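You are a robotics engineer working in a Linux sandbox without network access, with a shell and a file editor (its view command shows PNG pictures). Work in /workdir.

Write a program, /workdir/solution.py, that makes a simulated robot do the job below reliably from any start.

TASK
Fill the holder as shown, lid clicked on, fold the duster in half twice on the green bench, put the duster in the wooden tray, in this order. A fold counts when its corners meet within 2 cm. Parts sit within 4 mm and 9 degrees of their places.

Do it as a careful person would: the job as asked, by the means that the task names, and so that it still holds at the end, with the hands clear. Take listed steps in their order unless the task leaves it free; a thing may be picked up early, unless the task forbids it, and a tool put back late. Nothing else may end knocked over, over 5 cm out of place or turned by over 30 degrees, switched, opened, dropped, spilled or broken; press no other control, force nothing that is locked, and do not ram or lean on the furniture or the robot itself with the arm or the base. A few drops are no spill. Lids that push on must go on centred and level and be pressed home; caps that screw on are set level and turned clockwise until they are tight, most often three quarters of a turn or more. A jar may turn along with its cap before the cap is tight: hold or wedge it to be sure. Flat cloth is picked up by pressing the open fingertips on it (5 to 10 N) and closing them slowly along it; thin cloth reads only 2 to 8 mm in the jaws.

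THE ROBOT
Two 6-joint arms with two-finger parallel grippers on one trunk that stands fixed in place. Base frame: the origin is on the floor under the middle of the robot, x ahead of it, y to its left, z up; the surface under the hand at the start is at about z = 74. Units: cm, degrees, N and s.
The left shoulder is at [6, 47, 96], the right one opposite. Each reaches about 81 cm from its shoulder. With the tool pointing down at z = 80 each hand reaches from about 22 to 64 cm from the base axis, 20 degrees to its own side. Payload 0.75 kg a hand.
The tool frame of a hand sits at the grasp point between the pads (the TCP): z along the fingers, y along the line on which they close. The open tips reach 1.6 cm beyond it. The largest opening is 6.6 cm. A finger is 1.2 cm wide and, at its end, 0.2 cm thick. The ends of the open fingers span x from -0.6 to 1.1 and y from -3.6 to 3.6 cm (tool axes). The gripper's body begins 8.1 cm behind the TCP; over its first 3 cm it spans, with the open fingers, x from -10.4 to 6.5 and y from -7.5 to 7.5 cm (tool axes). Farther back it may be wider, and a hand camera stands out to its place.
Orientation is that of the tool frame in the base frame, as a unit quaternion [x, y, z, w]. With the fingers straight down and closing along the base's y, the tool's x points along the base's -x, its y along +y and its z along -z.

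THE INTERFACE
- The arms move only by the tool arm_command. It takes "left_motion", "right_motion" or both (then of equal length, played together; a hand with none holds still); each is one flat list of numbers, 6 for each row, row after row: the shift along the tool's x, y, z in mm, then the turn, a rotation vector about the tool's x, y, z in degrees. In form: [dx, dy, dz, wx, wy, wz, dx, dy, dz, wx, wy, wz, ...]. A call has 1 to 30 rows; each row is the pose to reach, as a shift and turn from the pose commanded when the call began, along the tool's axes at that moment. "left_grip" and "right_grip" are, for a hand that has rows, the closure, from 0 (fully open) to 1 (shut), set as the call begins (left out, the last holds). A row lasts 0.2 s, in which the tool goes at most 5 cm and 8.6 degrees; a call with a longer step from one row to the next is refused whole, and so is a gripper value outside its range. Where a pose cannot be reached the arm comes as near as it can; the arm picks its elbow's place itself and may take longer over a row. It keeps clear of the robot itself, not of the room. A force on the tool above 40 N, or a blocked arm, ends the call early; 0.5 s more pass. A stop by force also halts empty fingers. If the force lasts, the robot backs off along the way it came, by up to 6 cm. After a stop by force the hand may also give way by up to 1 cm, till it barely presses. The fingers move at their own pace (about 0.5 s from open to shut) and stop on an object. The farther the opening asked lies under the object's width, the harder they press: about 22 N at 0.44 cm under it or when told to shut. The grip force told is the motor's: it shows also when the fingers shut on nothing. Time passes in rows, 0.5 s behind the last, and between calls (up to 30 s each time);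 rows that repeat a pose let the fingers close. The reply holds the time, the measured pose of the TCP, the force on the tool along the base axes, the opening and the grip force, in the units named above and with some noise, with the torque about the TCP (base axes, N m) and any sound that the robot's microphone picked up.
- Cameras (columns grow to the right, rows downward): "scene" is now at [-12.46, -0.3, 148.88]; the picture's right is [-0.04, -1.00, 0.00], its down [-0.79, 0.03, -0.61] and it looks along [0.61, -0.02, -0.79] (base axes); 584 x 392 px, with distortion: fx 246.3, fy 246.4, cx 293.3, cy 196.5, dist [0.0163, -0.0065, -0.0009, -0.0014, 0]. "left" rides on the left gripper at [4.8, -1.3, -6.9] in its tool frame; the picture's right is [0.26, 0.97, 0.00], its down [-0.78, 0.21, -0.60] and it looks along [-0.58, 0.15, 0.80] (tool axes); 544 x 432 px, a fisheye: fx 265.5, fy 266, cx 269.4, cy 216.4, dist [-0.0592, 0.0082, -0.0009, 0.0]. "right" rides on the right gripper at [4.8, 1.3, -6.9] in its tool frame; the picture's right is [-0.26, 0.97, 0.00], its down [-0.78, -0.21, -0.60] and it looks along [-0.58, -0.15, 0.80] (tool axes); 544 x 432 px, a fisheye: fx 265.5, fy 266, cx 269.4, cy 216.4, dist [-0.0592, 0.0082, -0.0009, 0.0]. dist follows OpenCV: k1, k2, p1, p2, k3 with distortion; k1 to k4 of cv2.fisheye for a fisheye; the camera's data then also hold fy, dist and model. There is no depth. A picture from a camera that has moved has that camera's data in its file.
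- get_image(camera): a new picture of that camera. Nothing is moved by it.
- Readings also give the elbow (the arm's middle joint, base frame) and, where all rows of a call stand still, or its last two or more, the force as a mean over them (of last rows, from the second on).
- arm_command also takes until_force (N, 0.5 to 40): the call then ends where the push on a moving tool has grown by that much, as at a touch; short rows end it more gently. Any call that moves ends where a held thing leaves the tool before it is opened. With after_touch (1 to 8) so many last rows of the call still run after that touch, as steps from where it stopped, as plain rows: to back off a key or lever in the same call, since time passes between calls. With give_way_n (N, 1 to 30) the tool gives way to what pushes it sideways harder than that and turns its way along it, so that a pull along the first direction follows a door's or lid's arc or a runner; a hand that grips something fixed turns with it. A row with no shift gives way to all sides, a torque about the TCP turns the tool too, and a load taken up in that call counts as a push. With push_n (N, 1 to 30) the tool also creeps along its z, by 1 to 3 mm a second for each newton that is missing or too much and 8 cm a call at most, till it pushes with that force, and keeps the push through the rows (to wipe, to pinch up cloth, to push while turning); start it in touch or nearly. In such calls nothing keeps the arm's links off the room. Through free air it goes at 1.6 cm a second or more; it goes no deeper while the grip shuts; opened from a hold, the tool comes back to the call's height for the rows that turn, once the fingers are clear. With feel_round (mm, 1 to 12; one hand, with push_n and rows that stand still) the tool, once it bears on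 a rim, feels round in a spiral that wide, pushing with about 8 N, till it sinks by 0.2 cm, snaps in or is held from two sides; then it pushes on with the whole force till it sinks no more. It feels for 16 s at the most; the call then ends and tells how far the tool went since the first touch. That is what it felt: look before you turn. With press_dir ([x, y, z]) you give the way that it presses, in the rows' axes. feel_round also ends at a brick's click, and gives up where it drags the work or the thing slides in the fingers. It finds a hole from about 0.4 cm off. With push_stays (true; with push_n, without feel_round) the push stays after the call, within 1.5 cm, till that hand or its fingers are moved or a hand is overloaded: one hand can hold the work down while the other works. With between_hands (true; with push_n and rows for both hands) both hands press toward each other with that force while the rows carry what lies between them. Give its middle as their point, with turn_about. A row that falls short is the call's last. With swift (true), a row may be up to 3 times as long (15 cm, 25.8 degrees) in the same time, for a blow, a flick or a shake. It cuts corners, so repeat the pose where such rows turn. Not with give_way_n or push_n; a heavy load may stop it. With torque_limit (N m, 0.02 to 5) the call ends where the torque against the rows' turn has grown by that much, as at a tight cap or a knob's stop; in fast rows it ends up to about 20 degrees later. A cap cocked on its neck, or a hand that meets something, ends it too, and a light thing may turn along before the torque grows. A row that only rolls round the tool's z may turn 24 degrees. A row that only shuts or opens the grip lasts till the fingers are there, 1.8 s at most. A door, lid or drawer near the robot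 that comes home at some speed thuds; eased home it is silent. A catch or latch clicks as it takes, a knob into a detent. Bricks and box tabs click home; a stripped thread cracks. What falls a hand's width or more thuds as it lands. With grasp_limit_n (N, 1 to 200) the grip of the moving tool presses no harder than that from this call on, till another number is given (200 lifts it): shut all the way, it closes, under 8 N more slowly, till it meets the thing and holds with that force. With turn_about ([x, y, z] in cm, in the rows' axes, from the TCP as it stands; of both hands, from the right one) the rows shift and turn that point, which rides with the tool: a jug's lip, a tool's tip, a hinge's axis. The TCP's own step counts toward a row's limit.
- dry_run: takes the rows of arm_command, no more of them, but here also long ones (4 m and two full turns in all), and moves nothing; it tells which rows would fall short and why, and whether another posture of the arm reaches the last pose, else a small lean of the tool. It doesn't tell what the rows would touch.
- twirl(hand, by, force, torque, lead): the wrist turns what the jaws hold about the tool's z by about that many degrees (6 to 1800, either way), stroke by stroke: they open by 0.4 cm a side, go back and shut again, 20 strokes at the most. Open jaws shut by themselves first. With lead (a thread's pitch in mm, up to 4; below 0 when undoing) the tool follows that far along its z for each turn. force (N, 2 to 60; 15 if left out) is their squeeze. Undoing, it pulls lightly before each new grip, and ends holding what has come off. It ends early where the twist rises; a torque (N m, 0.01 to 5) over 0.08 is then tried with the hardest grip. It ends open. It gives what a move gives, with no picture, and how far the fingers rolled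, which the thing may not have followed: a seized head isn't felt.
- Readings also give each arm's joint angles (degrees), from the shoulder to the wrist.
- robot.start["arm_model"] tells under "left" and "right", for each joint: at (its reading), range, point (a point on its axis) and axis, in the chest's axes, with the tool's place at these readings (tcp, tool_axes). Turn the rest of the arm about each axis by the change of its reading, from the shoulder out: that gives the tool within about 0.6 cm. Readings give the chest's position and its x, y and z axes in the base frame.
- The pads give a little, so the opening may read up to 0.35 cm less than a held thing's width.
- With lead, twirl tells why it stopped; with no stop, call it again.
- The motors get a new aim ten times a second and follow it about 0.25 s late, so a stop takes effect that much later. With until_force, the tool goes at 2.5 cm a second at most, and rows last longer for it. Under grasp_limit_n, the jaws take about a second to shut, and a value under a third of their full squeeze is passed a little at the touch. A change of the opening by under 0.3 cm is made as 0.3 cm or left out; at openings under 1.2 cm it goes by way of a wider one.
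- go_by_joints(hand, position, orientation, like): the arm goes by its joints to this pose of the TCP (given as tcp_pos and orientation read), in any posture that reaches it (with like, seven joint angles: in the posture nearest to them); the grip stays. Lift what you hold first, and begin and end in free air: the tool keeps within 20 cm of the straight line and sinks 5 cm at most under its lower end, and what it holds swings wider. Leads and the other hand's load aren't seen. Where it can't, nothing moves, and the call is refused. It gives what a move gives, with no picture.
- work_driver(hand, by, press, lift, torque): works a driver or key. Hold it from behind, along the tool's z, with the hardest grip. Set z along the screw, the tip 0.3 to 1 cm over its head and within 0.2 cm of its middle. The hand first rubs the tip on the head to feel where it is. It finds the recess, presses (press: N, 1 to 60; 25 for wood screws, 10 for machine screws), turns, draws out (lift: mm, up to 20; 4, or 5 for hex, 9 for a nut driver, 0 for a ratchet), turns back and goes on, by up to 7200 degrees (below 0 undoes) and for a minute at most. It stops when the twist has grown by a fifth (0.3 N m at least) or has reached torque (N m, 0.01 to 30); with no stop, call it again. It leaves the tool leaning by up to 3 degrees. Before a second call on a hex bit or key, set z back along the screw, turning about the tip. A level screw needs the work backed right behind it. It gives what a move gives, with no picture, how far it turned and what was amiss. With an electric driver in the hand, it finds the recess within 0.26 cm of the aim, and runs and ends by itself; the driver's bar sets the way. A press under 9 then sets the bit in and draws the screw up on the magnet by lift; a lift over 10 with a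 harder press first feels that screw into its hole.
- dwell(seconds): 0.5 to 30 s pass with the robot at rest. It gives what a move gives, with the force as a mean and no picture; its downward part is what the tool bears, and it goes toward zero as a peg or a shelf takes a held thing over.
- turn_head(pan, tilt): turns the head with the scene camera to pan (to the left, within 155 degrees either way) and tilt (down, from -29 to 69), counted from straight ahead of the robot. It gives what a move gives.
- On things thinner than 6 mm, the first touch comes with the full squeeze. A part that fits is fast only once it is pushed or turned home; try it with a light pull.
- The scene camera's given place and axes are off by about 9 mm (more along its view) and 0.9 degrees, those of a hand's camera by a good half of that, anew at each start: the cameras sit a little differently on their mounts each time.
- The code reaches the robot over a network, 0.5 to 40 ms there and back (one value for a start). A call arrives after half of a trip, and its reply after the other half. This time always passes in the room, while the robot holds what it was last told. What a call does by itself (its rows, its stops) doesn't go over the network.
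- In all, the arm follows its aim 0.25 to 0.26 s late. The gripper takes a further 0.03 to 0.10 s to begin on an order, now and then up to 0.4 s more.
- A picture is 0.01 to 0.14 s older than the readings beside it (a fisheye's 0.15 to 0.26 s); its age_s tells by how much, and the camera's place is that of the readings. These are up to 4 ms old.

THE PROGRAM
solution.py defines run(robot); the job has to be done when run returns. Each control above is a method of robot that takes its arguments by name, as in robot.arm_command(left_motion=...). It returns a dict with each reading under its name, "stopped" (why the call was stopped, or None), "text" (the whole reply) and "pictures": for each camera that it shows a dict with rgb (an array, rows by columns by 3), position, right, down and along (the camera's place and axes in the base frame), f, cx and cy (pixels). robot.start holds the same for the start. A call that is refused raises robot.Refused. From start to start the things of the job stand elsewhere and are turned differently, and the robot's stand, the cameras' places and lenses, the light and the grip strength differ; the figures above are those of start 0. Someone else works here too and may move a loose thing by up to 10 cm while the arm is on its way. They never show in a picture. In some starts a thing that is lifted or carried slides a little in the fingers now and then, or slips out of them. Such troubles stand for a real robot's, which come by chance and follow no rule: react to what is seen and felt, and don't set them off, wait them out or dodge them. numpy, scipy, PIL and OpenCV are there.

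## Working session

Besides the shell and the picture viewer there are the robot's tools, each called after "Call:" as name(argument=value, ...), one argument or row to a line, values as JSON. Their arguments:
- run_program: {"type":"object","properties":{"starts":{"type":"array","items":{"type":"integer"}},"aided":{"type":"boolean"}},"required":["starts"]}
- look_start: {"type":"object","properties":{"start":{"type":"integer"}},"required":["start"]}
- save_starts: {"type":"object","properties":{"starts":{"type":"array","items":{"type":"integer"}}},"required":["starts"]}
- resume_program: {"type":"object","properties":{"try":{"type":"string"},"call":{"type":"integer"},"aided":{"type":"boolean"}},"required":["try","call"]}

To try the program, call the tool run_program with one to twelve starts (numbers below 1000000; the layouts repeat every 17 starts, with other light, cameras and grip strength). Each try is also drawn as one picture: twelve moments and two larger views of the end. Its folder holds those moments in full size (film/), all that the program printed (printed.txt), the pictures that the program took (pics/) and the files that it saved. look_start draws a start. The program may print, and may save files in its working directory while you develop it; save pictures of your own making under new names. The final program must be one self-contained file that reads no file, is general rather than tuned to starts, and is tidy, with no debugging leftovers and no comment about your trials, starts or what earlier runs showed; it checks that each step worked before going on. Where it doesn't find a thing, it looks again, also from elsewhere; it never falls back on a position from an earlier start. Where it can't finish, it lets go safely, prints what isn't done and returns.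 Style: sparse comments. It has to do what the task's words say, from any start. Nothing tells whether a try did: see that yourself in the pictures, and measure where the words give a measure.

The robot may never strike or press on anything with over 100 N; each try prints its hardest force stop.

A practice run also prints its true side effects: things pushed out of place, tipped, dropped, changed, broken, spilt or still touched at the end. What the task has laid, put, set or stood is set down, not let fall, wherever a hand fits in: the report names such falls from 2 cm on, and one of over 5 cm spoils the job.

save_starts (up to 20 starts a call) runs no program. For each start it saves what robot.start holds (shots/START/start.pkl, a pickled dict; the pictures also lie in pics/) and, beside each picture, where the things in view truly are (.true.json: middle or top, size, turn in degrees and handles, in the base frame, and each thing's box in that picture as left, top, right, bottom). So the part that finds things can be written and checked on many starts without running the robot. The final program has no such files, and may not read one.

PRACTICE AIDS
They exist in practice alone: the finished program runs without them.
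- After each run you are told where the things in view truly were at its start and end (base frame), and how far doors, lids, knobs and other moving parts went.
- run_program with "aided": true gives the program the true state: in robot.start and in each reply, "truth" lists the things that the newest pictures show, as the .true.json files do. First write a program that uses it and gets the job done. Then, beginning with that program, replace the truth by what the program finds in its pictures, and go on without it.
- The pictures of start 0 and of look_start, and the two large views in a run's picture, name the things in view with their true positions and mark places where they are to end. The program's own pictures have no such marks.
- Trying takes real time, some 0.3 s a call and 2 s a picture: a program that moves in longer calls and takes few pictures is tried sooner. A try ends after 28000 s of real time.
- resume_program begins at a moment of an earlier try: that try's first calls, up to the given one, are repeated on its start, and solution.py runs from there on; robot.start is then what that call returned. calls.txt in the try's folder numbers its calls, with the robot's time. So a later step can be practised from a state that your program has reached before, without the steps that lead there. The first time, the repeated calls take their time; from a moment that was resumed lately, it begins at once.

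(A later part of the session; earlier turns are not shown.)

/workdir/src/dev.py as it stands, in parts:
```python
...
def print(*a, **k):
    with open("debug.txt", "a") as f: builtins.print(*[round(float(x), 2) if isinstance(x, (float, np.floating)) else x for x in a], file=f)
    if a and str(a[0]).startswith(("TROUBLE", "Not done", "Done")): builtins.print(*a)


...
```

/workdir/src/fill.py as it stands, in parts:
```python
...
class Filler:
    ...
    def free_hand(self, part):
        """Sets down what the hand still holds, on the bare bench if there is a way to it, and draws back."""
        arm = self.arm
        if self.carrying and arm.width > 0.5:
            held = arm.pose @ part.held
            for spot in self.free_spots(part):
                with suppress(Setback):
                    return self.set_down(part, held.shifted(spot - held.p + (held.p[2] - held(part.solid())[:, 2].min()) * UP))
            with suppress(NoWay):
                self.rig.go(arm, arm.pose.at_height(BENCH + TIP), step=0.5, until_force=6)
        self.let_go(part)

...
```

```bash
cd /workdir; cat src/t_all.py; echo ------; cat src/t_fast.py; echo -----; cat src/dev.py | head -90; grep -n "^V = \|^ALLOWANCE\|^SCOOP" runs/161_start72/solution.py runs/162_*/solution.py | head -4; cat > m2.py <<'E'
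import cv2, numpy as np
d='runs/163_start88/pics/'
ims=[cv2.imread(d+'%03d_left.png'%i) for i in (60,64,68,82,101,106)]
cv2.imwrite('pics/a.png',np.vstack([np.hstack(ims[:3]),np.hstack(ims[3:])]))
E
python m2.py
```

```text
def run(robot):
    spy = Spy(robot); t0 = time.time()
    try:
        cell = Cell(spy)
        views = prepare(cell)
        try: Filler(cell).fill(views)
        except Trouble as e: print("TROUBLE", e)
        cell.park(cell.rig.left)
        dump_state(cell, 'filled.pkl'); print('time', time.time() - t0)
        f = Folder(cell)
        f.fold_twice()
        dump_state(cell, 'f2.pkl')
        f.stow()
    except Trouble as e:
        print("TROUBLE", e)
    finally:
        print('time', time.time() - t0)
        spy.save()
------


def run(robot):
    import glob
    spy = Spy(robot); t0 = time.time()
    try:
        key = lambda s: np.r_[s["left_tcp_pos"], s["right_tcp_pos"], s["pictures"]["scene"]["position"], s["pictures"]["scene"]["f"]]
        all = {int(f.split('/')[-1][:-4]): pickle.load(open(f, "rb")) for f in glob.glob("/workdir/cal/*.pkl")}
        n = min(all, key=lambda n: np.abs(key(all[n]["start"]) - key(robot.start)).sum())
        S = all[n]; S["bodies"][3:] = [None] * 6
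        cell = load_state(spy, S)
        for arm in cell.rig.arms: arm.lag = np.zeros(6)
        for starts, v in VARIANTS:
            if n in starts: V.update(v); print("V", v)
        cell.park(*cell.rig.arms)
        f = Folder(cell)
        f.fold_twice()
        if V.get('stow', 1): f.stow()
    except Trouble as e:
        print("TROUBLE", e)
    finally:
        print('time', time.time() - t0)
        robot.turn_head(pan=150, tilt=-20)
        spy.save()
-----


# ---- development only
import pickle, time
STATE = ""; V = {}
np.set_printoptions(precision=2, suppress=True, linewidth=200)


class Spy:
    def __init__(self, robot):
        self._r = robot; self.start = robot.start; self.Refused = robot.Refused
        self.state = None; self.log = []; self.truth = {}; self.n = 0; self.note(robot.start)

    def note(self, r):
        for t in r.get("truth") or []:
            self.truth[t["name"] + ("_top" if "top" in t else "")] = t

    def __getattr__(self, name):
        def f(**kw):
            r = getattr(self._r, name)(**kw); self.n += 1
            self.note(r)
            self.log.append((name, kw, {k: v for k, v in r.items() if k != "text"}))
            extra = {k: v for k, v in r.items() if v is not None and not k.startswith(("stops so far", "stopped in", "left_", "right_", "chest", "head", "left j", "right j")) and k not in ("t", "text", "truth", "pictures", "taken")}
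            if extra: print("   #%d" % self.n, str(extra).replace("the force on the tool changed by as much as was asked", "touch").split("; the commanded")[0].replace("{'stopped': ", ""), extra.get("heard", ""))
            return r
        return f

    def save(self):
        pickle.dump(dict(start=self.start, log=self.log, state=self.state), open("log.pkl", "wb"))


import builtins
def print(*a, **k):
    with open("debug.txt", "a") as f: builtins.print(*[round(float(x), 2) if isinstance(x, (float, np.floating)) else x for x in a], file=f)
    if a and str(a[0]).startswith(("TROUBLE", "Not done", "Done")): builtins.print(*a)


NAMES = {'tin': 'polish tin', 'lid': 'red lid', 'bottle': 'lemon oil bottle', 'brush': 'round wax brush', 'pale stick': 'pale filler stick', 'dark stick': 'dark filler stick'}


def DEV(f, part):
    T = f.cell.robot.truth
    if NAMES[part.name] not in T or "green bench_top" not in T: return "#%d" % f.cell.robot.n
    t = T[NAMES[part.name]]; b = T["green bench_top"]["top"]
    x, y, _ = Holder.sockets.get(part.name, Holder.sockets["tin"])
    return "#%d true %s tilt %s" % (f.cell.robot.n, np.array(t["centre"]) - [b[0] - 10 + x, b[1] + 34 + y, 74 + part.height / 2], t.get("tilt"))


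def dump_state(cell, name="state.pkl"):
    P = lambda p: None if p is None else (p.p, p.R)
    r = cell.rig.call("dwell", seconds=0.5)
    pickle.dump(dict(start=cell.robot.state["start"] if cell.robot.state else cell.robot.start, t=r["t"], key=r["left_tcp_pos"] + r["right_tcp_pos"], n=cell.robot.n, x=cell.survey.x,
                     arms=[(a.offsets, P(a.eye), a.lag) for a in cell.rig.arms],
                     bodies=[P(b.pose) for b in (cell.holder, cell.tray, cell.leaflet, *cell.parts)]), open(name, "wb"))
    print("state", name, cell.robot.n)


def load_state(spy, S=None):
    import glob
    now = spy.start
    if S is None and STATE: S = pickle.load(open("/workdir/states/%s.pkl" % STATE, "rb"))
    if S is None:
        all = [pickle.load(open(f, "rb")) for f in glob.glob("/workdir/states/*.pkl")]
        S = min(all, key=lambda S: abs(S["t"] - now["t"]) + np.abs(np.array(S["key"]) - (now["left_tcp_pos"] + now["right_tcp_pos"])).sum())
    spy.start = S["start"]; spy.state = S
    cell = Cell(spy)
    cell.survey = Survey(cell.rig.arms); cell.survey.x = S["x"]
    for a, (o, e, lag) in zip(cell.rig.arms, S["arms"]):
        a.offsets, a.eye, a.lag = o, Pose(*e), lag
        a.read(now)
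    for b, p in zip((cell.holder, cell.tray, cell.leaflet, *cell.parts), S["bodies"]):
        b.pose = p and Pose(*p)
    spy.start = now
    return cell


def SNAP(f, tag, cams):
    spy = f.cell.robot
    if "duster" not in spy.truth: return print(spy.n, tag, 'w', f.left.width, f.right.width)
    if not tag.startswith("outline"):
        for c in cams or ("scene",): spy.get_image(camera=c)
    d = spy.truth["duster"]; C = np.array(d["own_corners"]); D = np.linalg.norm(C[:, None] - C, axis=2); Q = C - C[3]
    S = lambda v: ' '.join('%.1f' % a for a in v).replace('-0.0', '0').replace('0.0', '0')
    w = ('w', f.left.width, f.right.width) if tag[:3] in 'pin han gri' else ()
    if D.max() > 20:
        return print(spy.n, tag, 'c3', S(C[3][:2]), 'c0', S(Q[0, :2]), 'c1-2', S((C[1] - C[2])[:2]), 'c2', S(Q[2, :2]), *w)
    if tag != 'hanging': Q = Q @ turn([0, 0, 0 if C[3, 1] > -8 and tag[0] != '(' else heading(C.mean(0) - d['centre']) - 135])
    print(spy.n, tag, 'c3', S(C[3][:2]), 'x', S(Q[:3, 0]), 'y', S(Q[:3, 1]), *(('z', S(Q[:3, 2])) if np.abs(Q[:, 2]).max() > 0.45 else ()), 'ALL %.1f' % D.max(), *w)


runs/161_start72/solution.py:1680:ALLOWANCE = 0.3
runs/161_start72/solution.py:1681:SCOOP, BITE, SCOOP_TILT = 4.7, 2.45, 28
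runs/161_start72/solution.py:1686:V = {}
runs/162_start0/solution.py:1681:ALLOWANCE = 0.3
```

View /workdir/pics/a.png

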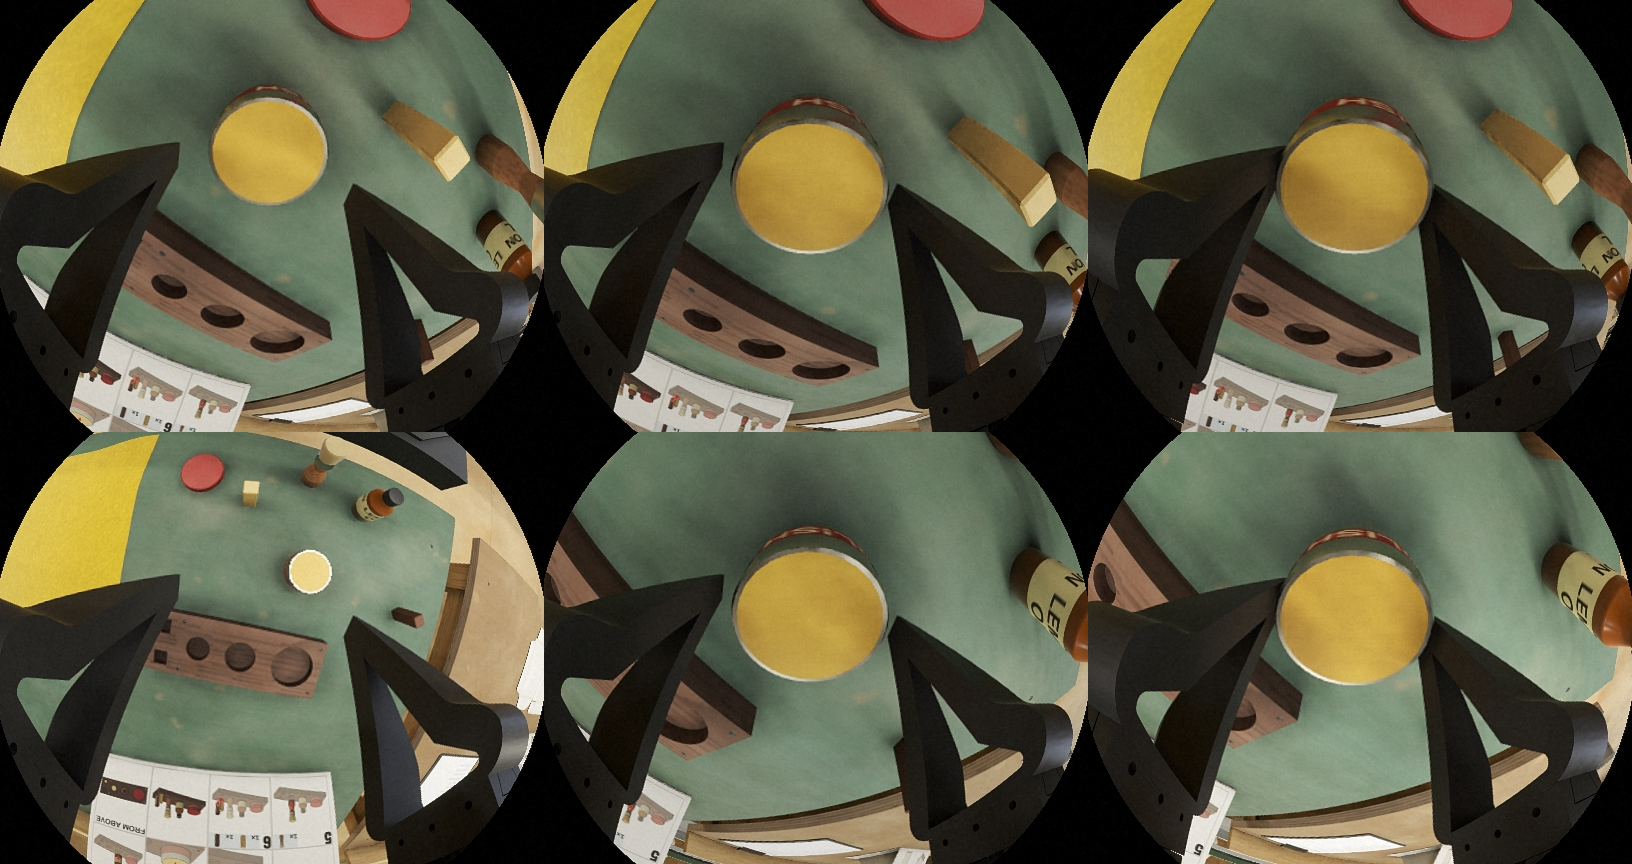

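```bash
cd /workdir; cat > solution.py <<'E'
def run(robot):
    print({k: v for k, v in robot.start.items() if k in ("t", "stopped", "left_width", "left_gripper_force", "heard", "left_tcp_pos", "left_wrist_force")})
    print(robot.start.get("text", "")[:600])
E
grep -h "width" runs/161_*/debug.txt | grep -v SETB | awk '{print $2}' | sort | uniq -c | tr '\n' ';'
```

```text
      4 1.5;      8 1.51;      4 1.52;      5 2.18;      1 2.19;      2 2.2;      3 3.47;      3 3.48;      2 3.49;      1 5.07;      2 5.08;      2 5.1;      3 5.11;      3 5.58;      2 5.62;      1 5.64;      1 5.65;      1 5.66;
```

Call:
resume_program(
  try="163_start88",
  call=54,
)

```text
start 88: the program ran to its end; ended at 131 s after 0 calls; force stops 0; side effects: none; picture: runs/164_start88/film.png
truly, at the start (base frame, cm): polish tin middle [36.4, 29.0, 76.1], turned -5.0 degrees; lemon oil bottle middle [26.7, 48.6, 78.7], turned 24.0 degrees; round wax brush middle [24.7, 40.5, 79.6], turned -137.0 degrees; pale filler stick middle [30.2, 33.5, 77.1], turned -83.0 degrees; dark filler stick middle [39.6, 57.8, 77.1], turned -53.0 degrees; red lid middle [27.3, 26.4, 74.6], turned 106.0 degrees; duster middle [39.9, 1.3, 74.0], its own corners [[20.8, 17.4, 74.1], [24.1, -16.8, 74.1], [58.1, -14.1, 74.1], [54.8, 20.0, 74.1]], 100% lying open; green bench top [60.0, 2.0, 74.0], turned -90.0 degrees; wooden tray top [47.4, -35.8, 74.5], turned -75.0 degrees; wooden tray middle [47.4, -35.8, 75.5], turned -75.0 degrees; leaflet middle [80.9, 36.9, 87.3], turned -83.0 degrees
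truly, at the end (base frame, cm): polish tin middle [37.8, 42.4, 76.1], turned 30.0 degrees; lemon oil bottle middle [26.7, 48.6, 78.7], turned 24.0 degrees; round wax brush middle [24.7, 40.5, 79.6], turned -137.0 degrees; pale filler stick middle [30.2, 33.5, 77.1], turned -83.0 degrees; dark filler stick middle [39.6, 57.8, 77.1], turned -53.0 degrees; red lid middle [27.3, 26.4, 74.6], turned 106.0 degrees; duster middle [39.9, 1.3, 74.0], its own corners [[20.8, 17.4, 74.1], [24.1, -16.8, 74.1], [58.1, -14.1, 74.1], [54.8, 20.0, 74.1]], 100% lying open; green bench top [60.0, 2.0, 74.0], turned -90.0 degrees; wooden tray top [47.4, -35.8, 74.5], turned -75.0 degrees; wooden tray middle [47.4, -35.8, 75.5], turned -75.0 degrees; leaflet middle [80.9, 36.9, 87.3], turned -83.0 degrees
{'stopped': 'stopped in row 16 (left hand): the held thing left the tool; the commanded pose is now the measured one', 't': 131.5, 'left_tcp_pos': [40.54, 43.65, 81.71], 'left_wrist_force': [-0.2, -0.6, -1.2], 'left_width': 2.92, 'left_gripper_force': 0.0}
t: 131.5
left_tcp_pos: [40.54, 43.65, 81.71]
left_orientation: [-0.6, 0.8, -0.005, -0.007]
left_wrist_force: [-0.2, -0.6, -1.2]
left_wrist_torque: [-0.01, -0.05, -0.04]
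left_width: 2.92
left_gripper_force: 0.0
left_joint angles: [5.0, 15.8, 0.0, 120.1, 1.5, 44.2, 77.5]
left_elbow: [19.8, 45.8, 123.21]
right_tcp_pos: [29.35, -52.03, 101.47]
right_orientation: [-0.016, 1.0, 0.011, -0.008]
right_wrist_force: [0.5, -0.3, -0.7]
right_wrist_torque: [-0.01, 0.02, -0.01]
right_width: 6.6
right_gripper_force: 0.1
right_joint angles: [-13.0, -21.2, 0.0, 120.2, 1.0, 82.2, -15.0]
right_elbow: [0.79, -45.8
```

```bash
cd /workdir; sed -i 's/        if self.carrying and arm.width > 0.5:/        if self.carrying and arm.squeeze > 5 and arm.width > 0.5:/' src/fill.py; grep -n "squeeze" src/*.py | grep -v _1; cat t92.py t101.py t96.py; for n in 151 153 154 155 156 157 158 159 160 162; do echo "== $n"; grep -h "^V " runs/${n}_*/debug.txt | sort | uniq -c | head -4; for d in runs/${n}_*; do echo -n "${d##*start}: "; grep -h "ALL" $d/debug.txt | grep -v "hanging\|pinched" | sed 's/.*\(outline\|gripped\|towed\).*ALL \([0-9.]*\).*/\1 \2/' | cut -c1,8- | tr '\n' ' '; echo -n "| "; done; echo; done
```

```text
src/core.py:132:        self.width, self.squeeze = reply[side + "_width"], reply[side + "_gripper_force"]
src/e25.py:4:def squeeze(lab, f):
src/e25.py:25:    tool, way = squeeze(lab, f)
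src/fill.py:230:        if self.carrying and arm.squeeze > 5 and arm.width > 0.5:
src/main.py:39:            if arm.squeeze > 5 and arm.width > 0.08:
import sys,glob,re,numpy as np
num=lambda l:[float(x) for x in re.findall(r'-?\d+\.?\d*',l)]
for a in sys.argv[1:]:
  for d in sorted(glob.glob('/workdir/runs/%s_*'%a),key=lambda d:int(d.split('start')[1])):
    T=open(d+'/debug.txt').read().split('\n')
    L=[l for l in T if 'ALL' in l and 'hanging' not in l]; tow=[l for l in T if l.startswith('tow')]; ins=[l for l in T if l.startswith('inside')]
    if len(L)<4 or not tow: continue
    o=[]
    for l in L[:4]:
        r=num(l.split(' x ')[1]); o.append(((r[4]+r[5]-r[3])/2,(r[3]+r[4]-r[5])/2,(r[1]+r[2]-r[0])/2,(r[1]-r[2]),r[0], float(l.split('ALL')[1].split()[0])))
    o=np.array(o)
    print(d[-11:].replace('_start','_').lstrip('s/').ljust(7),'t %4.1f'%o[0,0],'dt',' '.join('%4.1f'%v for v in np.diff(o[:,0])),'| dx12',' '.join('%4.1f'%v for v in o[:,3]),'| all %.1f %.1f'%(o[0,5],o[-1,5]),tow[0].split('] ')[1],ins[0].split('[')[1].split(']')[0],'|',ins[-1][7:], L[1].split(' w ')[1].split()[1])
import sys,glob,re,numpy as np,itertools
np.set_printoptions(precision=2,suppress=True,linewidth=200)
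num=lambda l:[float(x) for x in re.findall(r'-?\d+\.?\d*',l)]
R=[];N=[]
for a in sys.argv[1:]:
  for d in sorted(glob.glob('/workdir/runs/%s_*'%a),key=lambda d:int(d.split('start')[1])):
    T=open(d+'/debug.txt').read().split('\n')
    L=[l for l in T if 'ALL' in l and 'hanging' not in l]
    if len(L)<4: continue
    o=[num(l.split(' x ')[1])[:6] for l in (L[0],L[1],L[3])]
    if np.abs(o[0]).max()>2.2: continue
    R.append(o); N.append(d[-11:]); print(d[-11:], *np.array(o), L[1].split(' w ')[1].split()[1])
R=np.array(R); print(R.mean(0)); print(R.std(0))
def sp(v):
    C=np.stack([np.c_[v[:,:3],0*v[:,0]],np.c_[v[:,3:],0*v[:,0]]],2)
    return np.linalg.norm(C[:,:,None]-C[:,None],axis=3).max((1,2))
E=R[:,2]
for dx,dy in itertools.product((-.6,-.3,0,.3),(-.3,0,.3,.6)):
    s=sp(E+[0,dx,dx,0,dy,dy]); print(dx,dy,s.mean().round(2),(s>1.9).sum(),np.sort(s)[-5:])
import sys,glob,re,numpy as np
num=lambda l:[float(x) for x in re.findall(r'-?\d+\.?\d*',l)]
out=[]
for a in sys.argv[1:]:
  for d in sorted(glob.glob('/workdir/runs/%s_*'%a),key=lambda d:int(d.split('start')[1])):
    T=open(d+'/debug.txt').read().split('\n')
    v=re.sub(r"[{}' ]|stow': 0,",'',T[0][2:]) if T[0].startswith('V') else ''
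    g=lambda l:num(l.split('c3')[1].replace('c0','').replace('c1-2','').replace('c2',''))
    f1=[l for l in T if 'outline' in l and 'c1-2' in l and abs(num(l.split('c0')[1])[0])<8]
    pin=[l for l in T if 'pinched' in l and 'c1-2' in l and abs(num(l.split('c0')[1])[0])<8]
    res=[l for l in T if 'outline' in l and 'ALL' in l]; heel=[l for l in T if ' heel' in l]
    bad=' '.join([l.strip()[:50] for l in T if 'SETBACK' in l or 'TROUBLE' in l or 'AGAIN' in l][:2])
    if not(f1 and pin and res): out.append((v,d.split('start')[1]+' '+bad)); continue
    f,p=g(f1[-1]),g(pin[0]); r=num(res[0].split(' x ')[1]); e=num(res[-1].split(' x ')[1])
    C=lambda v:np.array([[v[0]+v[2],v[1]+v[3]],[v[0]+v[6]+v[4],v[1]+v[7]+v[5]],[v[0]+v[6],v[1]+v[7]],[v[0],v[1]]])
    D=C(p)-C(f); t=(r[4]+r[5]-r[3])/2; u=(r[3]+r[4]-r[5])/2
    gl,gu=D[2,1]-D[3,1],D[1,1]-D[0,1]; F=[num(l)[-1] for l in T[:T.index(pin[0])] if 'bear' in l][-2:]
    out.append((v,'%-3s F %4.1f %4.1f h %.2f near L %.1f U %.1f far L %.1f U %.1f | rot L %4.1f U %4.1f sh %4.1f %4.1f w %.2f %.2f | t %4.1f u %4.1f = %.1f %s %s'%(d.split('start')[1],*F,np.mean(num(heel[-1])[2:4]) if heel else 0,gl,gu,gl+.83*(D[3,0]+D[2,0]),gu+.83*(D[0,0]+D[1,0]),D[3,0]-D[2,0],D[0,0]-D[1,0],D[3,1]+D[2,1],D[0,1]+D[1,1],p[8],p[9],t,u,r[-1],e[-1] if len(res)>1 else '',bad)))
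for v in dict.fromkeys(o[0] for o in out):
    print(v); print('\n'.join(l for k,l in out if k==v))
== 151
     12 V {'stow': 1}
0: o 5.0 g 5.1 t.8 o 4.8 | 12: o 1.1 g 1.6 t.6 o 1.6 | 13: o 1.3 g 1.2 t.7 o 1.7 | 2: o 1.1 g 1.0 t.2 o 1.2 | 3: o 1.5 g 1.4 t.6 o 1.6 | 34: o 1.2 g 1.4 t.8 o 1.7 | 36: o 1.0 g 1.1 t.3 o 1.3 | 38: o 0.9 g 0.9 t.9 o 0.9 | 4: o 0.9 g 1.1 t.4 o 1.4 | 42: o 1.9 g 1.8 t.0 o 2.1 | 8: o 0.9 g 0.9 t.2 o 1.2 | 9: o 1.2 g 1.3 t.2 o 1.0 | 
== 153
     12 V {'stow': 1}
0: o 1.2 g 1.9 t.4 o 2.3 | 12: o 1.5 g 1.6 t.4 o 2.4 | 13: o 1.2 g 1.3 t.0 o 1.9 | 14: o 0.9 g 0.9 t.2 o 1.2 | 2: o 1.6 g 1.6 t.1 o 1.2 | 3: o 1.5 g 1.1 t.1 o 0.9 | 35: | 37: o 1.2 g 1.1 t.3 o 1.4 | 4: o 0.8 g 0.8 t.2 o 1.1 | 47: o 1.0 g 1.0 t.9 o 0.9 | 8: o 1.1 g 1.1 t.9 o 0.9 | 9: o 2.6 g 2.6 t.7 o 2.7 | 
== 154
35: | 
== 155
35: | 
== 156
      1 V {'steps': 1}
12: o 1.5 1.4 c3 29.0 -1.0 x 0.8 0.3 -0.6 y 1.2 0.7 0.8 ALL 1.5 w 3.32 4.4 1.7 c3 29.0 -1.0 x 0.8 0.3 -0.6 y 1.2 0.7 0.8 ALL 1.5 w 3.32 3.7 1.0 c3 29.0 -1.0 x 0.8 0.3 -0.6 y 1.2 0.7 0.8 ALL 1.5 w 3.32 3.0 2.2 c3 28.8 -1.0 x 0.8 0.1 -0.7 y 1.2 0.8 0.7 ALL 1.6 w 3.32 2.19 2.4 c3 28.8 -1.0 x 0.8 0.1 -0.7 y 1.2 0.8 0.7 ALL 1.6 w 3.32 1.35 g 1.5 t.0 3 c3 58.7 -35.5 x 0.9 1.2 -0.7 y 1.3 0.6 0.3 ALL 1.9 | 
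== 157
      1 V {'bite': 2.9, 'scoop': 5.2}
12: o 1.5 g 1.5 t.3 2 c3 59.1 -36.8 x 0.4 0.8 -0.1 y 1.2 0.7 0.5 ALL 1.3 | 
== 158
      1 V {'back': 0.6}
12: o 1.5 g 1.6 t.3 2 c3 57.4 -35.0 x 0.9 1.5 -0.8 y 1.4 0.9 0.5 ALL 2.3 | 
== 159
      1 V {'low': -0.15}
12: o 1.5 g 1.8 t.3 2 c3 56.7 -33.7 x 0.6 1.5 -0.6 y 1.4 0.7 0.2 z -0.1 0.3 1.0 ALL 2.3 | 
== 160
      6 V {'stow': 1, 'bite': 2.9, 'scoop': 5.0, 'ease': 0.25}
      6 V {'stow': 1, 'bite': 3.2, 'scoop': 5.2, 'ease': 0.25}
0: o 0.9 g 1.1 t.5 o 2.3 | 12: o 1.2 g 1.3 t.4 o 1.4 | 13: o 0.8 g 1.0 t.3 o 1.3 | 14: o 0.6 g 0.7 t.0 o 1.0 | 2: o 1.1 g 1.2 t.4 o 1.6 | 3: o 1.2 g 1.3 t.8 o 1.7 | 34: o 0.8 g 1.1 t.2 o 1.1 | 36: o 0.8 g 1.3 t.0 o 2.0 | 4: o 0.9 g 0.9 t.9 o 1.9 | 42: o 1.0 g 0.9 t.7 o 1.6 | 47: o 1.0 g 1.1 t.5 o 1.3 | 8: o 1.0 g 1.0 t.4 o 1.6 | 
== 162
      6 V {'stow': 0}
0: o 1.1 | 3: o 1.3 | 35: o 0.9 | 42: o 1.0 | 8: o 1.0 | 9: o 1.2 | grep: runs/154_*/debug.txt: No such file or directory
grep: runs/154_start35/debug.txt: No such file or directory
grep: runs/155_*/debug.txt: No such file or directory
grep: runs/155_start35/debug.txt: No such file or directory
```

```bash
cd /workdir; sed -i 's/^SCOOP, BITE, SCOOP_TILT = 4.7, 2.45, 28/SCOOP, BITE, SCOOP_TILT = 4.5, 2.2, 28/' src/fold.py; cat > m3.py <<'E'
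import glob, cv2, numpy as np, sys, os
rows=[]
for s in sys.argv[2:]:
    d=f'runs/{sys.argv[1]}_start{s}/pics/'
    A=sorted(glob.glob(d+'*.png')); sc=[f for f in A if 'scene' in f]
    i0,i1=A.index(sc[-5]),A.index(sc[-3])
    fs=A[i0:i1+1]; print(s,[os.path.basename(f)[:-4] for f in fs])
    L=[f for f in fs if 'left' in f]; R=[f for f in fs if 'right' in f]
    def crop(f):
        im=cv2.imread(f); hsv=cv2.cvtColor(im,cv2.COLOR_BGR2HSV)
        m=((hsv[...,0]>20)&(hsv[...,0]<34)&(hsv[...,1]>150)&(hsv[...,2]>140)).astype(np.uint8)
        n,l,st,c=cv2.connectedComponentsWithStats(m); k=1+st[1:,4].argmax(); x,y=c[k].astype(int)
        return cv2.resize(cv2.getRectSubPix(im,(140,110),(float(x),float(y))),(400,318),interpolation=cv2.INTER_CUBIC)
    ims=[crop(fs[0])]+[cv2.resize(cv2.imread(f),(400,318)) for f in (L[-3],L[-2],L[-1],R[-1])]
    r=np.hstack(ims); cv2.putText(r,str(s),(5,20),0,0.7,(0,0,255),2); rows.append(r)
cv2.imwrite('pics/a.png',np.vstack(rows))
E
python m3.py 163 80 82 86 87; for s in 80 82 86 87; do tail -100 runs/163_start$s/calls.txt | awk '{printf "%s ", ($4=="arm_command")? sprintf("%.1f",$2-p) : substr($4,1,1); p=$2}'; echo; done
```

```text
80 ['286_scene', '292_left', '293_right', '297_scene', '298_left', '302_left', '312_left', '323_left', '324_right', '330_scene']
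82 ['323_scene', '329_left', '330_right', '334_scene', '335_left', '338_left', '345_left', '356_left', '357_right', '362_scene']
86 ['310_scene', '316_left', '317_right', '321_scene', '322_left', '329_left', '339_left', '349_left', '350_right', '357_scene']
87 ['330_scene', '336_left', '337_right', '341_scene', '342_left', '345_left', '355_left', '366_left', '367_right', '373_scene']
434.8 g 8.2 t g 5.7 7.7 4.6 2.2 g g 3.2 g 1.7 1.6 1.8 1.5 1.8 5.8 2.0 1.8 6.3 1.7 2.5 2.3 2.4 2.3 1.2 2.6 g g 2.5 5.2 4.7 t g 2.8 6.0 1.5 4.7 2.1 g g 1.6 1.8 2.5 g g 1.7 1.7 2.2 g 1.9 1.5 1.8 2.1 2.2 2.1 5.8 1.9 1.8 g 6.2 1.9 3.1 2.2 2.2 2.5 2.4 1.1 1.9 g g 2.5 5.9 6.3 t g 1.7 5.0 g 2.4 2.5 g 2.1 1.5 1.6 1.5 1.7 1.5 1.7 6.2 4.3 1.3 2.6 2.3 2.2 3.3 t g 
484.4 2.2 g g 3.8 g 1.7 1.6 1.8 2.2 2.1 1.6 1.5 1.9 2.2 2.2 2.2 2.2 2.4 2.2 1.9 6.2 1.7 2.6 2.4 2.4 2.1 2.4 1.2 2.5 g g 2.5 5.0 4.9 t g 1.8 6.1 1.5 5.0 2.1 g g 1.7 1.7 2.5 g g 1.7 1.7 g 1.7 1.5 1.7 5.8 1.9 1.9 g 6.1 1.8 2.6 2.2 2.3 2.2 2.4 1.2 2.1 g g 2.4 5.6 6.4 t g 1.7 4.8 g 2.2 2.5 g 2.1 1.5 1.6 1.6 1.5 1.5 1.6 1.6 1.5 1.3 6.0 3.4 1.1 2.6 2.3 2.2 3.2 t g 
450.8 1.6 2.0 2.2 2.2 2.3 1.6 1.9 2.2 2.2 2.4 6.5 2.0 1.7 6.2 2.5 2.7 2.2 2.2 2.3 2.1 1.2 2.6 g 4.7 1.9 g 2.5 6.5 4.9 t g 2.0 6.0 1.5 5.0 2.2 g g 1.6 1.8 2.8 g g 1.6 1.5 1.6 1.5 1.5 1.7 g 1.8 1.5 1.7 2.1 2.2 5.7 2.2 1.8 g 6.2 1.7 2.6 2.1 2.2 2.2 2.1 1.1 2.2 g g 2.7 2.3 5.8 6.0 t g 1.3 5.0 g 2.4 2.4 g 2.4 1.5 1.5 1.6 1.5 1.6 2.0 1.1 6.1 5.1 1.5 2.6 2.3 2.2 4.0 t g 
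g 2.9 g 1.8 1.5 1.6 1.6 1.6 1.8 2.1 2.3 2.1 1.6 1.7 1.8 2.2 2.1 1.9 2.2 1.8 6.0 1.8 2.5 2.2 2.2 2.1 2.2 1.3 2.6 g g 2.6 2.4 4.7 4.8 t g 2.2 5.9 1.6 5.0 2.1 g g 1.9 1.8 2.6 g g 1.7 1.8 g 1.8 1.8 2.1 2.3 2.1 2.1 2.7 2.0 1.7 g 6.1 2.6 2.6 2.3 2.1 2.4 2.2 1.2 1.9 g g 2.7 2.3 5.4 6.5 t g 1.8 4.8 g 2.3 2.5 g 2.0 1.6 1.5 1.6 1.5 1.1 6.0 4.4 1.3 2.5 2.5 2.1 3.4 t g 
```

View /workdir/pics/a.png

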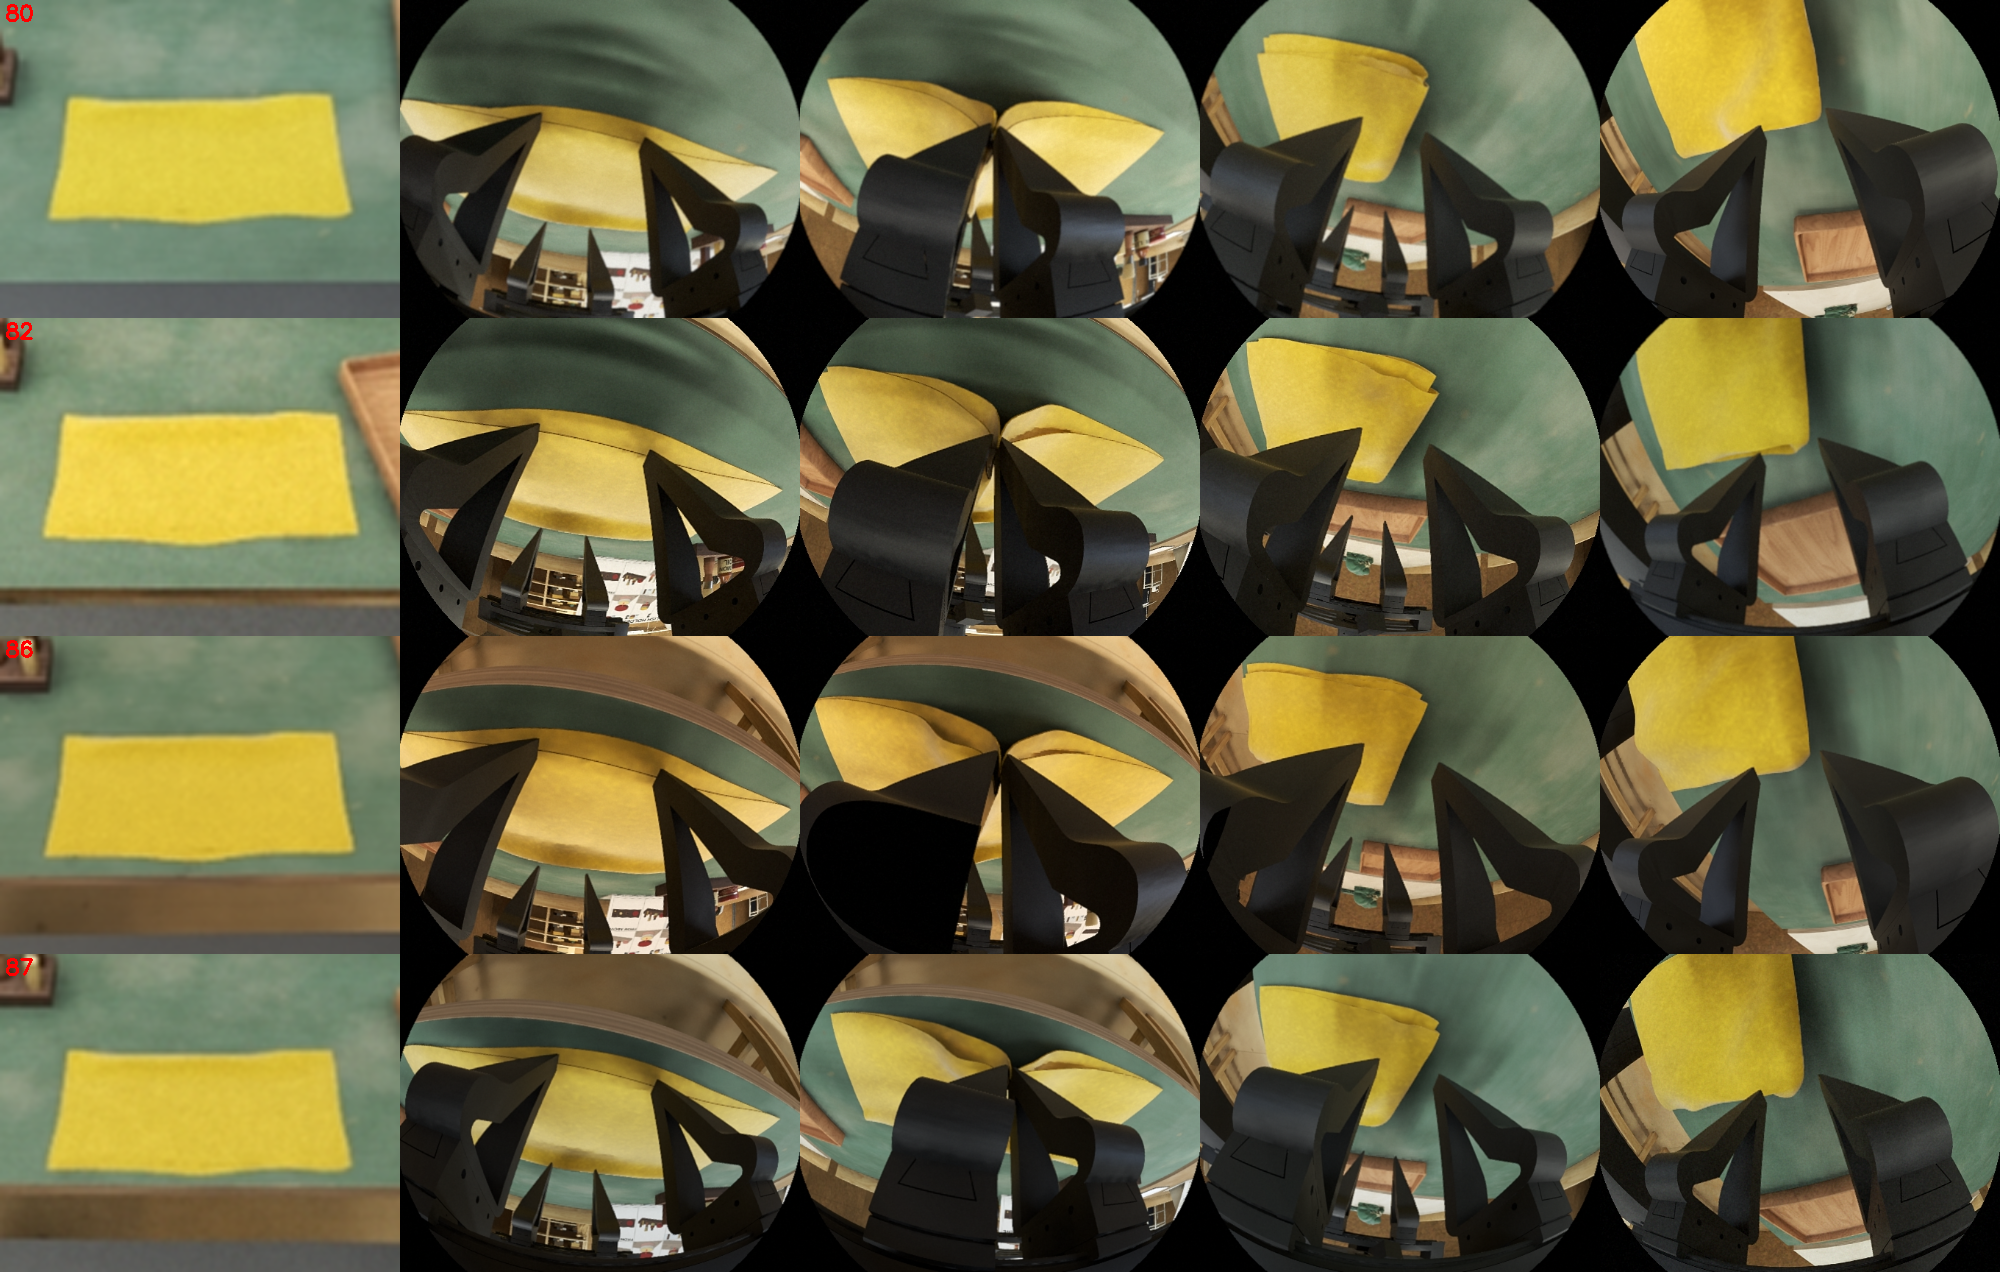

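```bash
cd /workdir; python t101.py 151 153 | tail -42 | cut -c1-150; python t101.py 160 | tail -32 | cut -c1-150 | head -18; python t96.py 160 162 | cut -c1-150
```

```text
/151_start3 [ 0.9  0.6 -0.6  0.7  1.   0.7] [ 0.8  1.1 -0.2  0.8  0.8  0.5] [1.  1.5 0.  0.8 0.5 0.1] 0.24
/151_start4 [0.4 0.4 0.  0.8 0.5 0.8] [0.4 0.4 0.1 1.  0.5 0.8] [0.4 0.2 0.2 1.3 0.2 0.3] 0.46
/151_start8 [ 0.2  0.4 -0.2  0.4  0.6  0.9] [ 0.2  0.7 -0.1  0.5  0.4  0.7] [ 0.2  1.1 -0.1  0.6  0.1  0.4] 0.23
/151_start9 [ 0.3  0.4 -0.1  0.   0.2  1.1] [ 0.1  0.3  0.1 -0.1  0.3  1.2] [-0.1  0.7  0.1  0.4  0.2  0.7] 0.22
151_start12 [ 0.5  0.6 -0.4  1.   0.9  0.6] [ 0.3  1.4 -0.1  1.3  0.7  0.5] [ 0.5  1.5  0.   1.3  0.2 -0.2] 0.57
151_start13 [0.3 0.4 0.  0.5 0.7 1.3] [0.2 0.8 0.  0.6 0.7 1.2] [ 0.   1.4  0.   0.9 -0.1  0.3] 0.66
151_start34 [0.4 0.5 0.  0.9 0.8 1.2] [ 0.4  1.  -0.1  0.9  0.9  1.2] [ 0.3  1.4 -0.4  1.1  0.9  0.9] 0.17
151_start36 [ 0.5  0.3 -0.2  0.9  0.4  0.3] [ 0.5  0.3 -0.1  1.   0.4  0.3] [0.9 0.2 0.  0.9 0.  0. ] 0.32
151_start38 [0.2 0.1 0.1 0.2 0.3 0.9] [0.2 0.3 0.2 0.2 0.2 0.9] [ 0.   0.5  0.1  0.4 -0.3  0.4] 0.68
151_start42 [ 0.4  0.9 -0.2  0.9  1.6  1.6] [ 0.5  0.8 -0.2  0.8  1.6  1.5] [ 0.6  1.5 -0.2  1.   1.4  1.1] 0.21
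/153_start0 [ 0.6  0.8 -0.1  1.   0.3  0.6] [ 0.5  1.7 -0.2  1.   0.6  0.5] [ 0.6  2.1 -0.3  1.2  0.5  0.6] 0.18
/153_start2 [ 0.4  1.4 -0.2  0.5  0.1 -0.1] [ 0.4  1.4 -0.2  0.6  0.2  0. ] [ 0.2  0.8  0.   0.8 -0.2 -0.3] 0.57
/153_start3 [ 1.   0.  -0.5  0.7  0.1  0.9] [ 0.8  0.3 -0.2  0.7  0.3  1. ] [ 0.2  0.5 -0.2  0.7  0.   0.6] 0.24
/153_start4 [ 0.5  0.3 -0.1  0.2  0.   0.7] [0.5 0.4 0.  0.2 0.  0.7] [ 0.6  0.9 -0.1  0.5 -0.2  0.1] 0.51
/153_start8 [ 0.3  0.5 -0.1  0.3  0.8  1.1] [0.3 0.8 0.1 0.2 0.7 1. ] [0.4 0.8 0.  0.7 0.3 0.4] 0.36
153_start12 [ 0.8  0.3 -0.6  1.2  0.7  0.8] [ 0.9  0.8 -0.6  1.2  0.7  0.7] [ 0.9  1.6 -0.8  1.3  0.8  0.4] 0.16
153_start13 [0.4 0.5 0.  0.7 0.8 1.2] [ 0.4  0.8 -0.1  0.8  1.   1.3] [ 0.3  1.6 -0.3  0.6  1.   1. ] 0.17
153_start14 [ 0.3  0.2 -0.4  0.8  0.4  0.8] [ 0.3  0.5 -0.3  0.8  0.3  0.7] [0.1 0.6 0.2 1.  0.  0.3] 0.61
153_start37 [ 0.5  0.1 -0.6  1.   0.7  0.7] [ 0.5  0.2 -0.4  1.   0.8  0.7] [ 0.3  0.2 -0.3  1.4  0.9  0.7] 0.3
153_start47 [ 0.4  0.3 -0.2  0.5  0.6  1. ] [ 0.4  0.4 -0.1  0.4  0.7  1. ] [0.2 0.3 0.1 0.8 0.8 0.9] 0.53
[[ 0.46  0.44 -0.22  0.66  0.53  0.84]
 [ 0.42  0.7  -0.12  0.69  0.54  0.8 ]
 [ 0.36  0.96 -0.1   0.88  0.32  0.44]]
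[[0.21 0.3  0.21 0.31 0.41 0.36]
 [0.2  0.42 0.18 0.35 0.4  0.36]
 [0.31 0.55 0.23 0.3  0.47 0.37]]
-0.6 -0.3 1.56 4 [1.9  1.92 2.11 2.4  2.59]
-0.6 0 1.46 2 [1.8  1.86 1.9  2.4  2.47]
-0.6 0.3 1.47 3 [1.8  1.9  1.92 2.4  2.43]
-0.6 0.6 1.54 3 [1.8  1.9  2.19 2.4  2.43]
-0.3 -0.3 1.49 3 [1.8  1.9  1.97 2.4  2.43]
-0.3 0 1.4 2 [1.8  1.84 1.9  2.4  2.43]
-0.3 0.3 1.41 3 [1.8  1.9  2.08 2.4  2.43]
-0.3 0.6 1.5 4 [1.86 2.06 2.33 2.4  2.43]
0 -0.3 1.49 4 [1.87 1.9  1.91 2.4  2.43]
0 0 1.41 4 [1.8  1.9  2.05 2.4  2.43]
0 0.3 1.44 4 [1.84 2.06 2.27 2.4  2.43]
0 0.6 1.55 5 [2.05 2.26 2.4  2.43 2.5 ]
0.3 -0.3 1.61 6 [2.02 2.11 2.14 2.41 2.43]
0.3 0 1.56 6 [1.97 2.15 2.28 2.43 2.45]
0.3 0.3 1.57 6 [2.08 2.3  2.43 2.48 2.53]
0.3 0.6 1.69 7 [2.27 2.43 2.48 2.64 2.69]
/160_start3 [ 0.7  0.3 -0.4  1.   1.   0.9] [ 0.7  1.  -0.3  1.1  0.7  0.8] [0.6 1.7 0.1 1.2 0.3 0.2] 0.22
/160_start4 [ 0.2  0.2 -0.1  0.3  0.5  0.9] [0.3 0.7 0.  0.3 0.4 0.9] [ 0.2  0.9 -0.1  0.7 -1.  -0.7] 0.32
/160_start8 [ 0.2  0.  -0.3  0.6  0.7  1. ] [ 0.2  0.3 -0.2  0.7  0.6  1. ] [0.1 0.4 0.1 1.6 0.6 0.8] 0.3
160_start12 [ 0.7  0.6 -0.5  0.7  0.9  0.6] [ 0.6  1.  -0.3  0.8  0.8  0.6] [0.2 1.2 0.2 0.9 0.7 0.2] 0.84
160_start13 [ 0.1  0.1 -0.1  0.2  0.2  0.8] [0.1 0.8 0.  0.2 0.1 0.7] [ 0.1  1.2  0.   0.2 -0.1  0.3] 0.56
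160_start14 [ 0.2  0.  -0.3  0.1 -0.2  0.3] [ 0.2  0.2 -0.3  0.2 -0.3  0.2] [ 0.1  0.5  0.   0.3 -0.5  0. ] 0.61
160_start34 [ 0.2  0.3 -0.1  0.3  0.   0.7] [ 0.2  0.6 -0.2  0.3 -0.1  0.6] [0.1 1.  0.  0.5 0.1 0.2] 0.8
160_start36 [ 0.3  0.5 -0.1  0.7  0.3  0.6] [ 0.3  1.2 -0.1  0.8  0.   0.3] [ 0.3  1.7  0.   1.1 -0.4 -0.2] 1.0
160_start42 [ 0.3  0.5 -0.2  0.9  0.6  0.8] [ 0.2  0.5 -0.2  0.9  0.6  0.8] [0.2 1.4 0.  1.  0.  0.1] 1.15
160_start47 [ 0.3  0.3 -0.1  0.7  0.7  1. ] [ 0.3  0.4 -0.2  0.9  0.8  1.1] [0.4 1.2 0.1 1.2 0.3 0.9] 0.26
[[ 0.3   0.25 -0.21  0.56  0.36  0.72]
 [ 0.29  0.67 -0.18  0.62  0.26  0.65]
 [ 0.27  1.12  0.03  0.97 -0.06  0.18]]
[[0.19 0.21 0.13 0.27 0.43 0.25]
 [0.17 0.29 0.1  0.29 0.42 0.3 ]
 [0.19 0.42 0.08 0.51 0.49 0.44]]
-0.6 -0.3 1.56 3 [1.7  1.8  1.97 2.   2.42]
-0.6 0 1.43 1 [1.6  1.6  1.7  1.71 2.21]
stow:1,bite:2.9,scoop:5.0,ease:0.25
0   F  5.1  6.9 h 0.50 near L 3.9 U 4.8 far L 3.2 U 4.0 | rot L  0.8 U -0.2 sh  1.3  0.4 w 0.23 0.60 | t  0.2 u -0.2 = 0.9 2.3 
2   F  4.6  6.3 h 0.45 near L 4.1 U 3.9 far L 3.4 U 3.7 | rot L  0.2 U  0.5 sh  0.5  0.3 w 0.27 0.17 | t -0.4 u  0.0 = 1.1 1.6 SETBACK the left hand c
12  F  7.9  6.2 h 0.55 near L 4.2 U 4.0 far L 3.5 U 3.8 | rot L  0.1 U  0.1 sh  0.2 -0.0 w 0.70 0.16 | t  0.4 u  0.5 = 1.2 1.4 
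13  F  8.8 10.9 h 0.40 near L 4.2 U 4.1 far L 3.5 U 3.9 | rot L -0.1 U  0.2 sh  0.2  0.3 w 0.73 0.17 | t  0.4 u -0.2 = 0.8 1.3 
34  F  4.7  5.6 h 0.35 near L 4.2 U 4.1 far L 3.2 U 3.5 | rot L  0.2 U  0.3 sh  0.4  0.1 w 0.26 0.18 | t  0.2 u -0.2 = 0.8 1.1 
47  F  8.3  7.6 h 0.35 near L 4.3 U 4.2 far L 3.3 U 3.9 | rot L  0.2 U  0.6 sh  0.5  0.6 w 0.23 0.20 | t  0.5 u  0.2 = 1.0 1.3 
stow:1,bite:3.2,scoop:5.2,ease:0.25
3   F 11.1  9.1 h 0.55 near L 4.0 U 3.9 far L 3.3 U 3.8 | rot L -0.1 U  0.1 sh  0.2  0.3 w 0.40 0.16 | t  0.4 u  0.6 = 1.2 1.7 
4   F  7.6  7.7 h 0.50 near L 4.2 U 4.2 far L 3.4 U 3.8 | rot L  0.0 U  0.1 sh  0.4 -0.0 w 0.30 0.24 | t  0.5 u -0.0 = 0.9 1.9 
8   F  8.2  7.2 h 0.40 near L 4.2 U 4.1 far L 3.6 U 3.6 | rot L  0.3 U  0.2 sh  0.4  0.1 w 0.26 0.17 | t  0.6 u  0.1 = 1.0 1.6 
14  F  7.8  5.9 h 0.50 near L 4.1 U 4.0 far L 3.5 U 3.7 | rot L -0.1 U  0.0 sh  0.1  0.0 w 0.29 0.17 | t -0.0 u -0.2 = 0.6 1.0 
36  F 10.8  7.9 h 0.40 near L 4.3 U 4.2 far L 3.6 U 4.0 | rot L -0.1 U -0.1 sh  0.1 -0.0 w 0.26 0.20 | t  0.1 u  0.2 = 0.8 2.0 SETBACK the left hand c
42  F  6.5  9.3 h 0.55 near L 4.2 U 4.0 far L 3.5 U 3.8 | rot L -0.1 U  0.2 sh  0.4  0.2 w 0.57 0.21 | t  0.2 u  0.3 = 1.0 1.6 
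stow:0
0   F  7.5  8.6 h 0.35 near L 4.1 U 3.8 far L 3.2 U 3.3 | rot L -0.3 U -0.4 sh  0.1  0.0 w 0.39 0.62 | t  0.6 u  0.3 = 1.1  
3   F  8.4  7.3 h 0.35 near L 4.3 U 3.9 far L 3.1 U 3.5 | rot L -0.2 U -0.1 sh  0.1 -0.1 w 0.28 0.18 | t  0.4 u  0.5 = 1.3  
8   F  9.3 10.1 h 0.45 near L 4.3 U 3.9 far L 3.6 U 3.8 | rot L  0.3 U  0.5 sh  0.9  0.9 w 0.40 0.17 | t  0.6 u -0.2 = 1.0  
9   F  5.8  8.2 h 0.60 near L 4.3 U 3.9 far L 3.2 U 3.4 | rot L  0.1 U  0.2 sh  0.5  0.3 w 0.26 0.35 | t  0.8 u -0.0 = 1.2  
35  F  7.5  8.9 h 0.55 near L 4.6 U 4.1 far L 3.4 U 3.5 | rot L  0.1 U  0.3 sh  0.2  0.3 w 0.29 0.17 | t  0.5 u  0.2 = 0.9  
42  F  8.4 10.6 h 0.55 near L 4.2 U 4.2 far L 3.5 U 4.0 | rot L -0.2 U -0.0 sh  0.6  0.6 w 0.25 0.21 | t  0.2 u  0.3 = 1.0  
```

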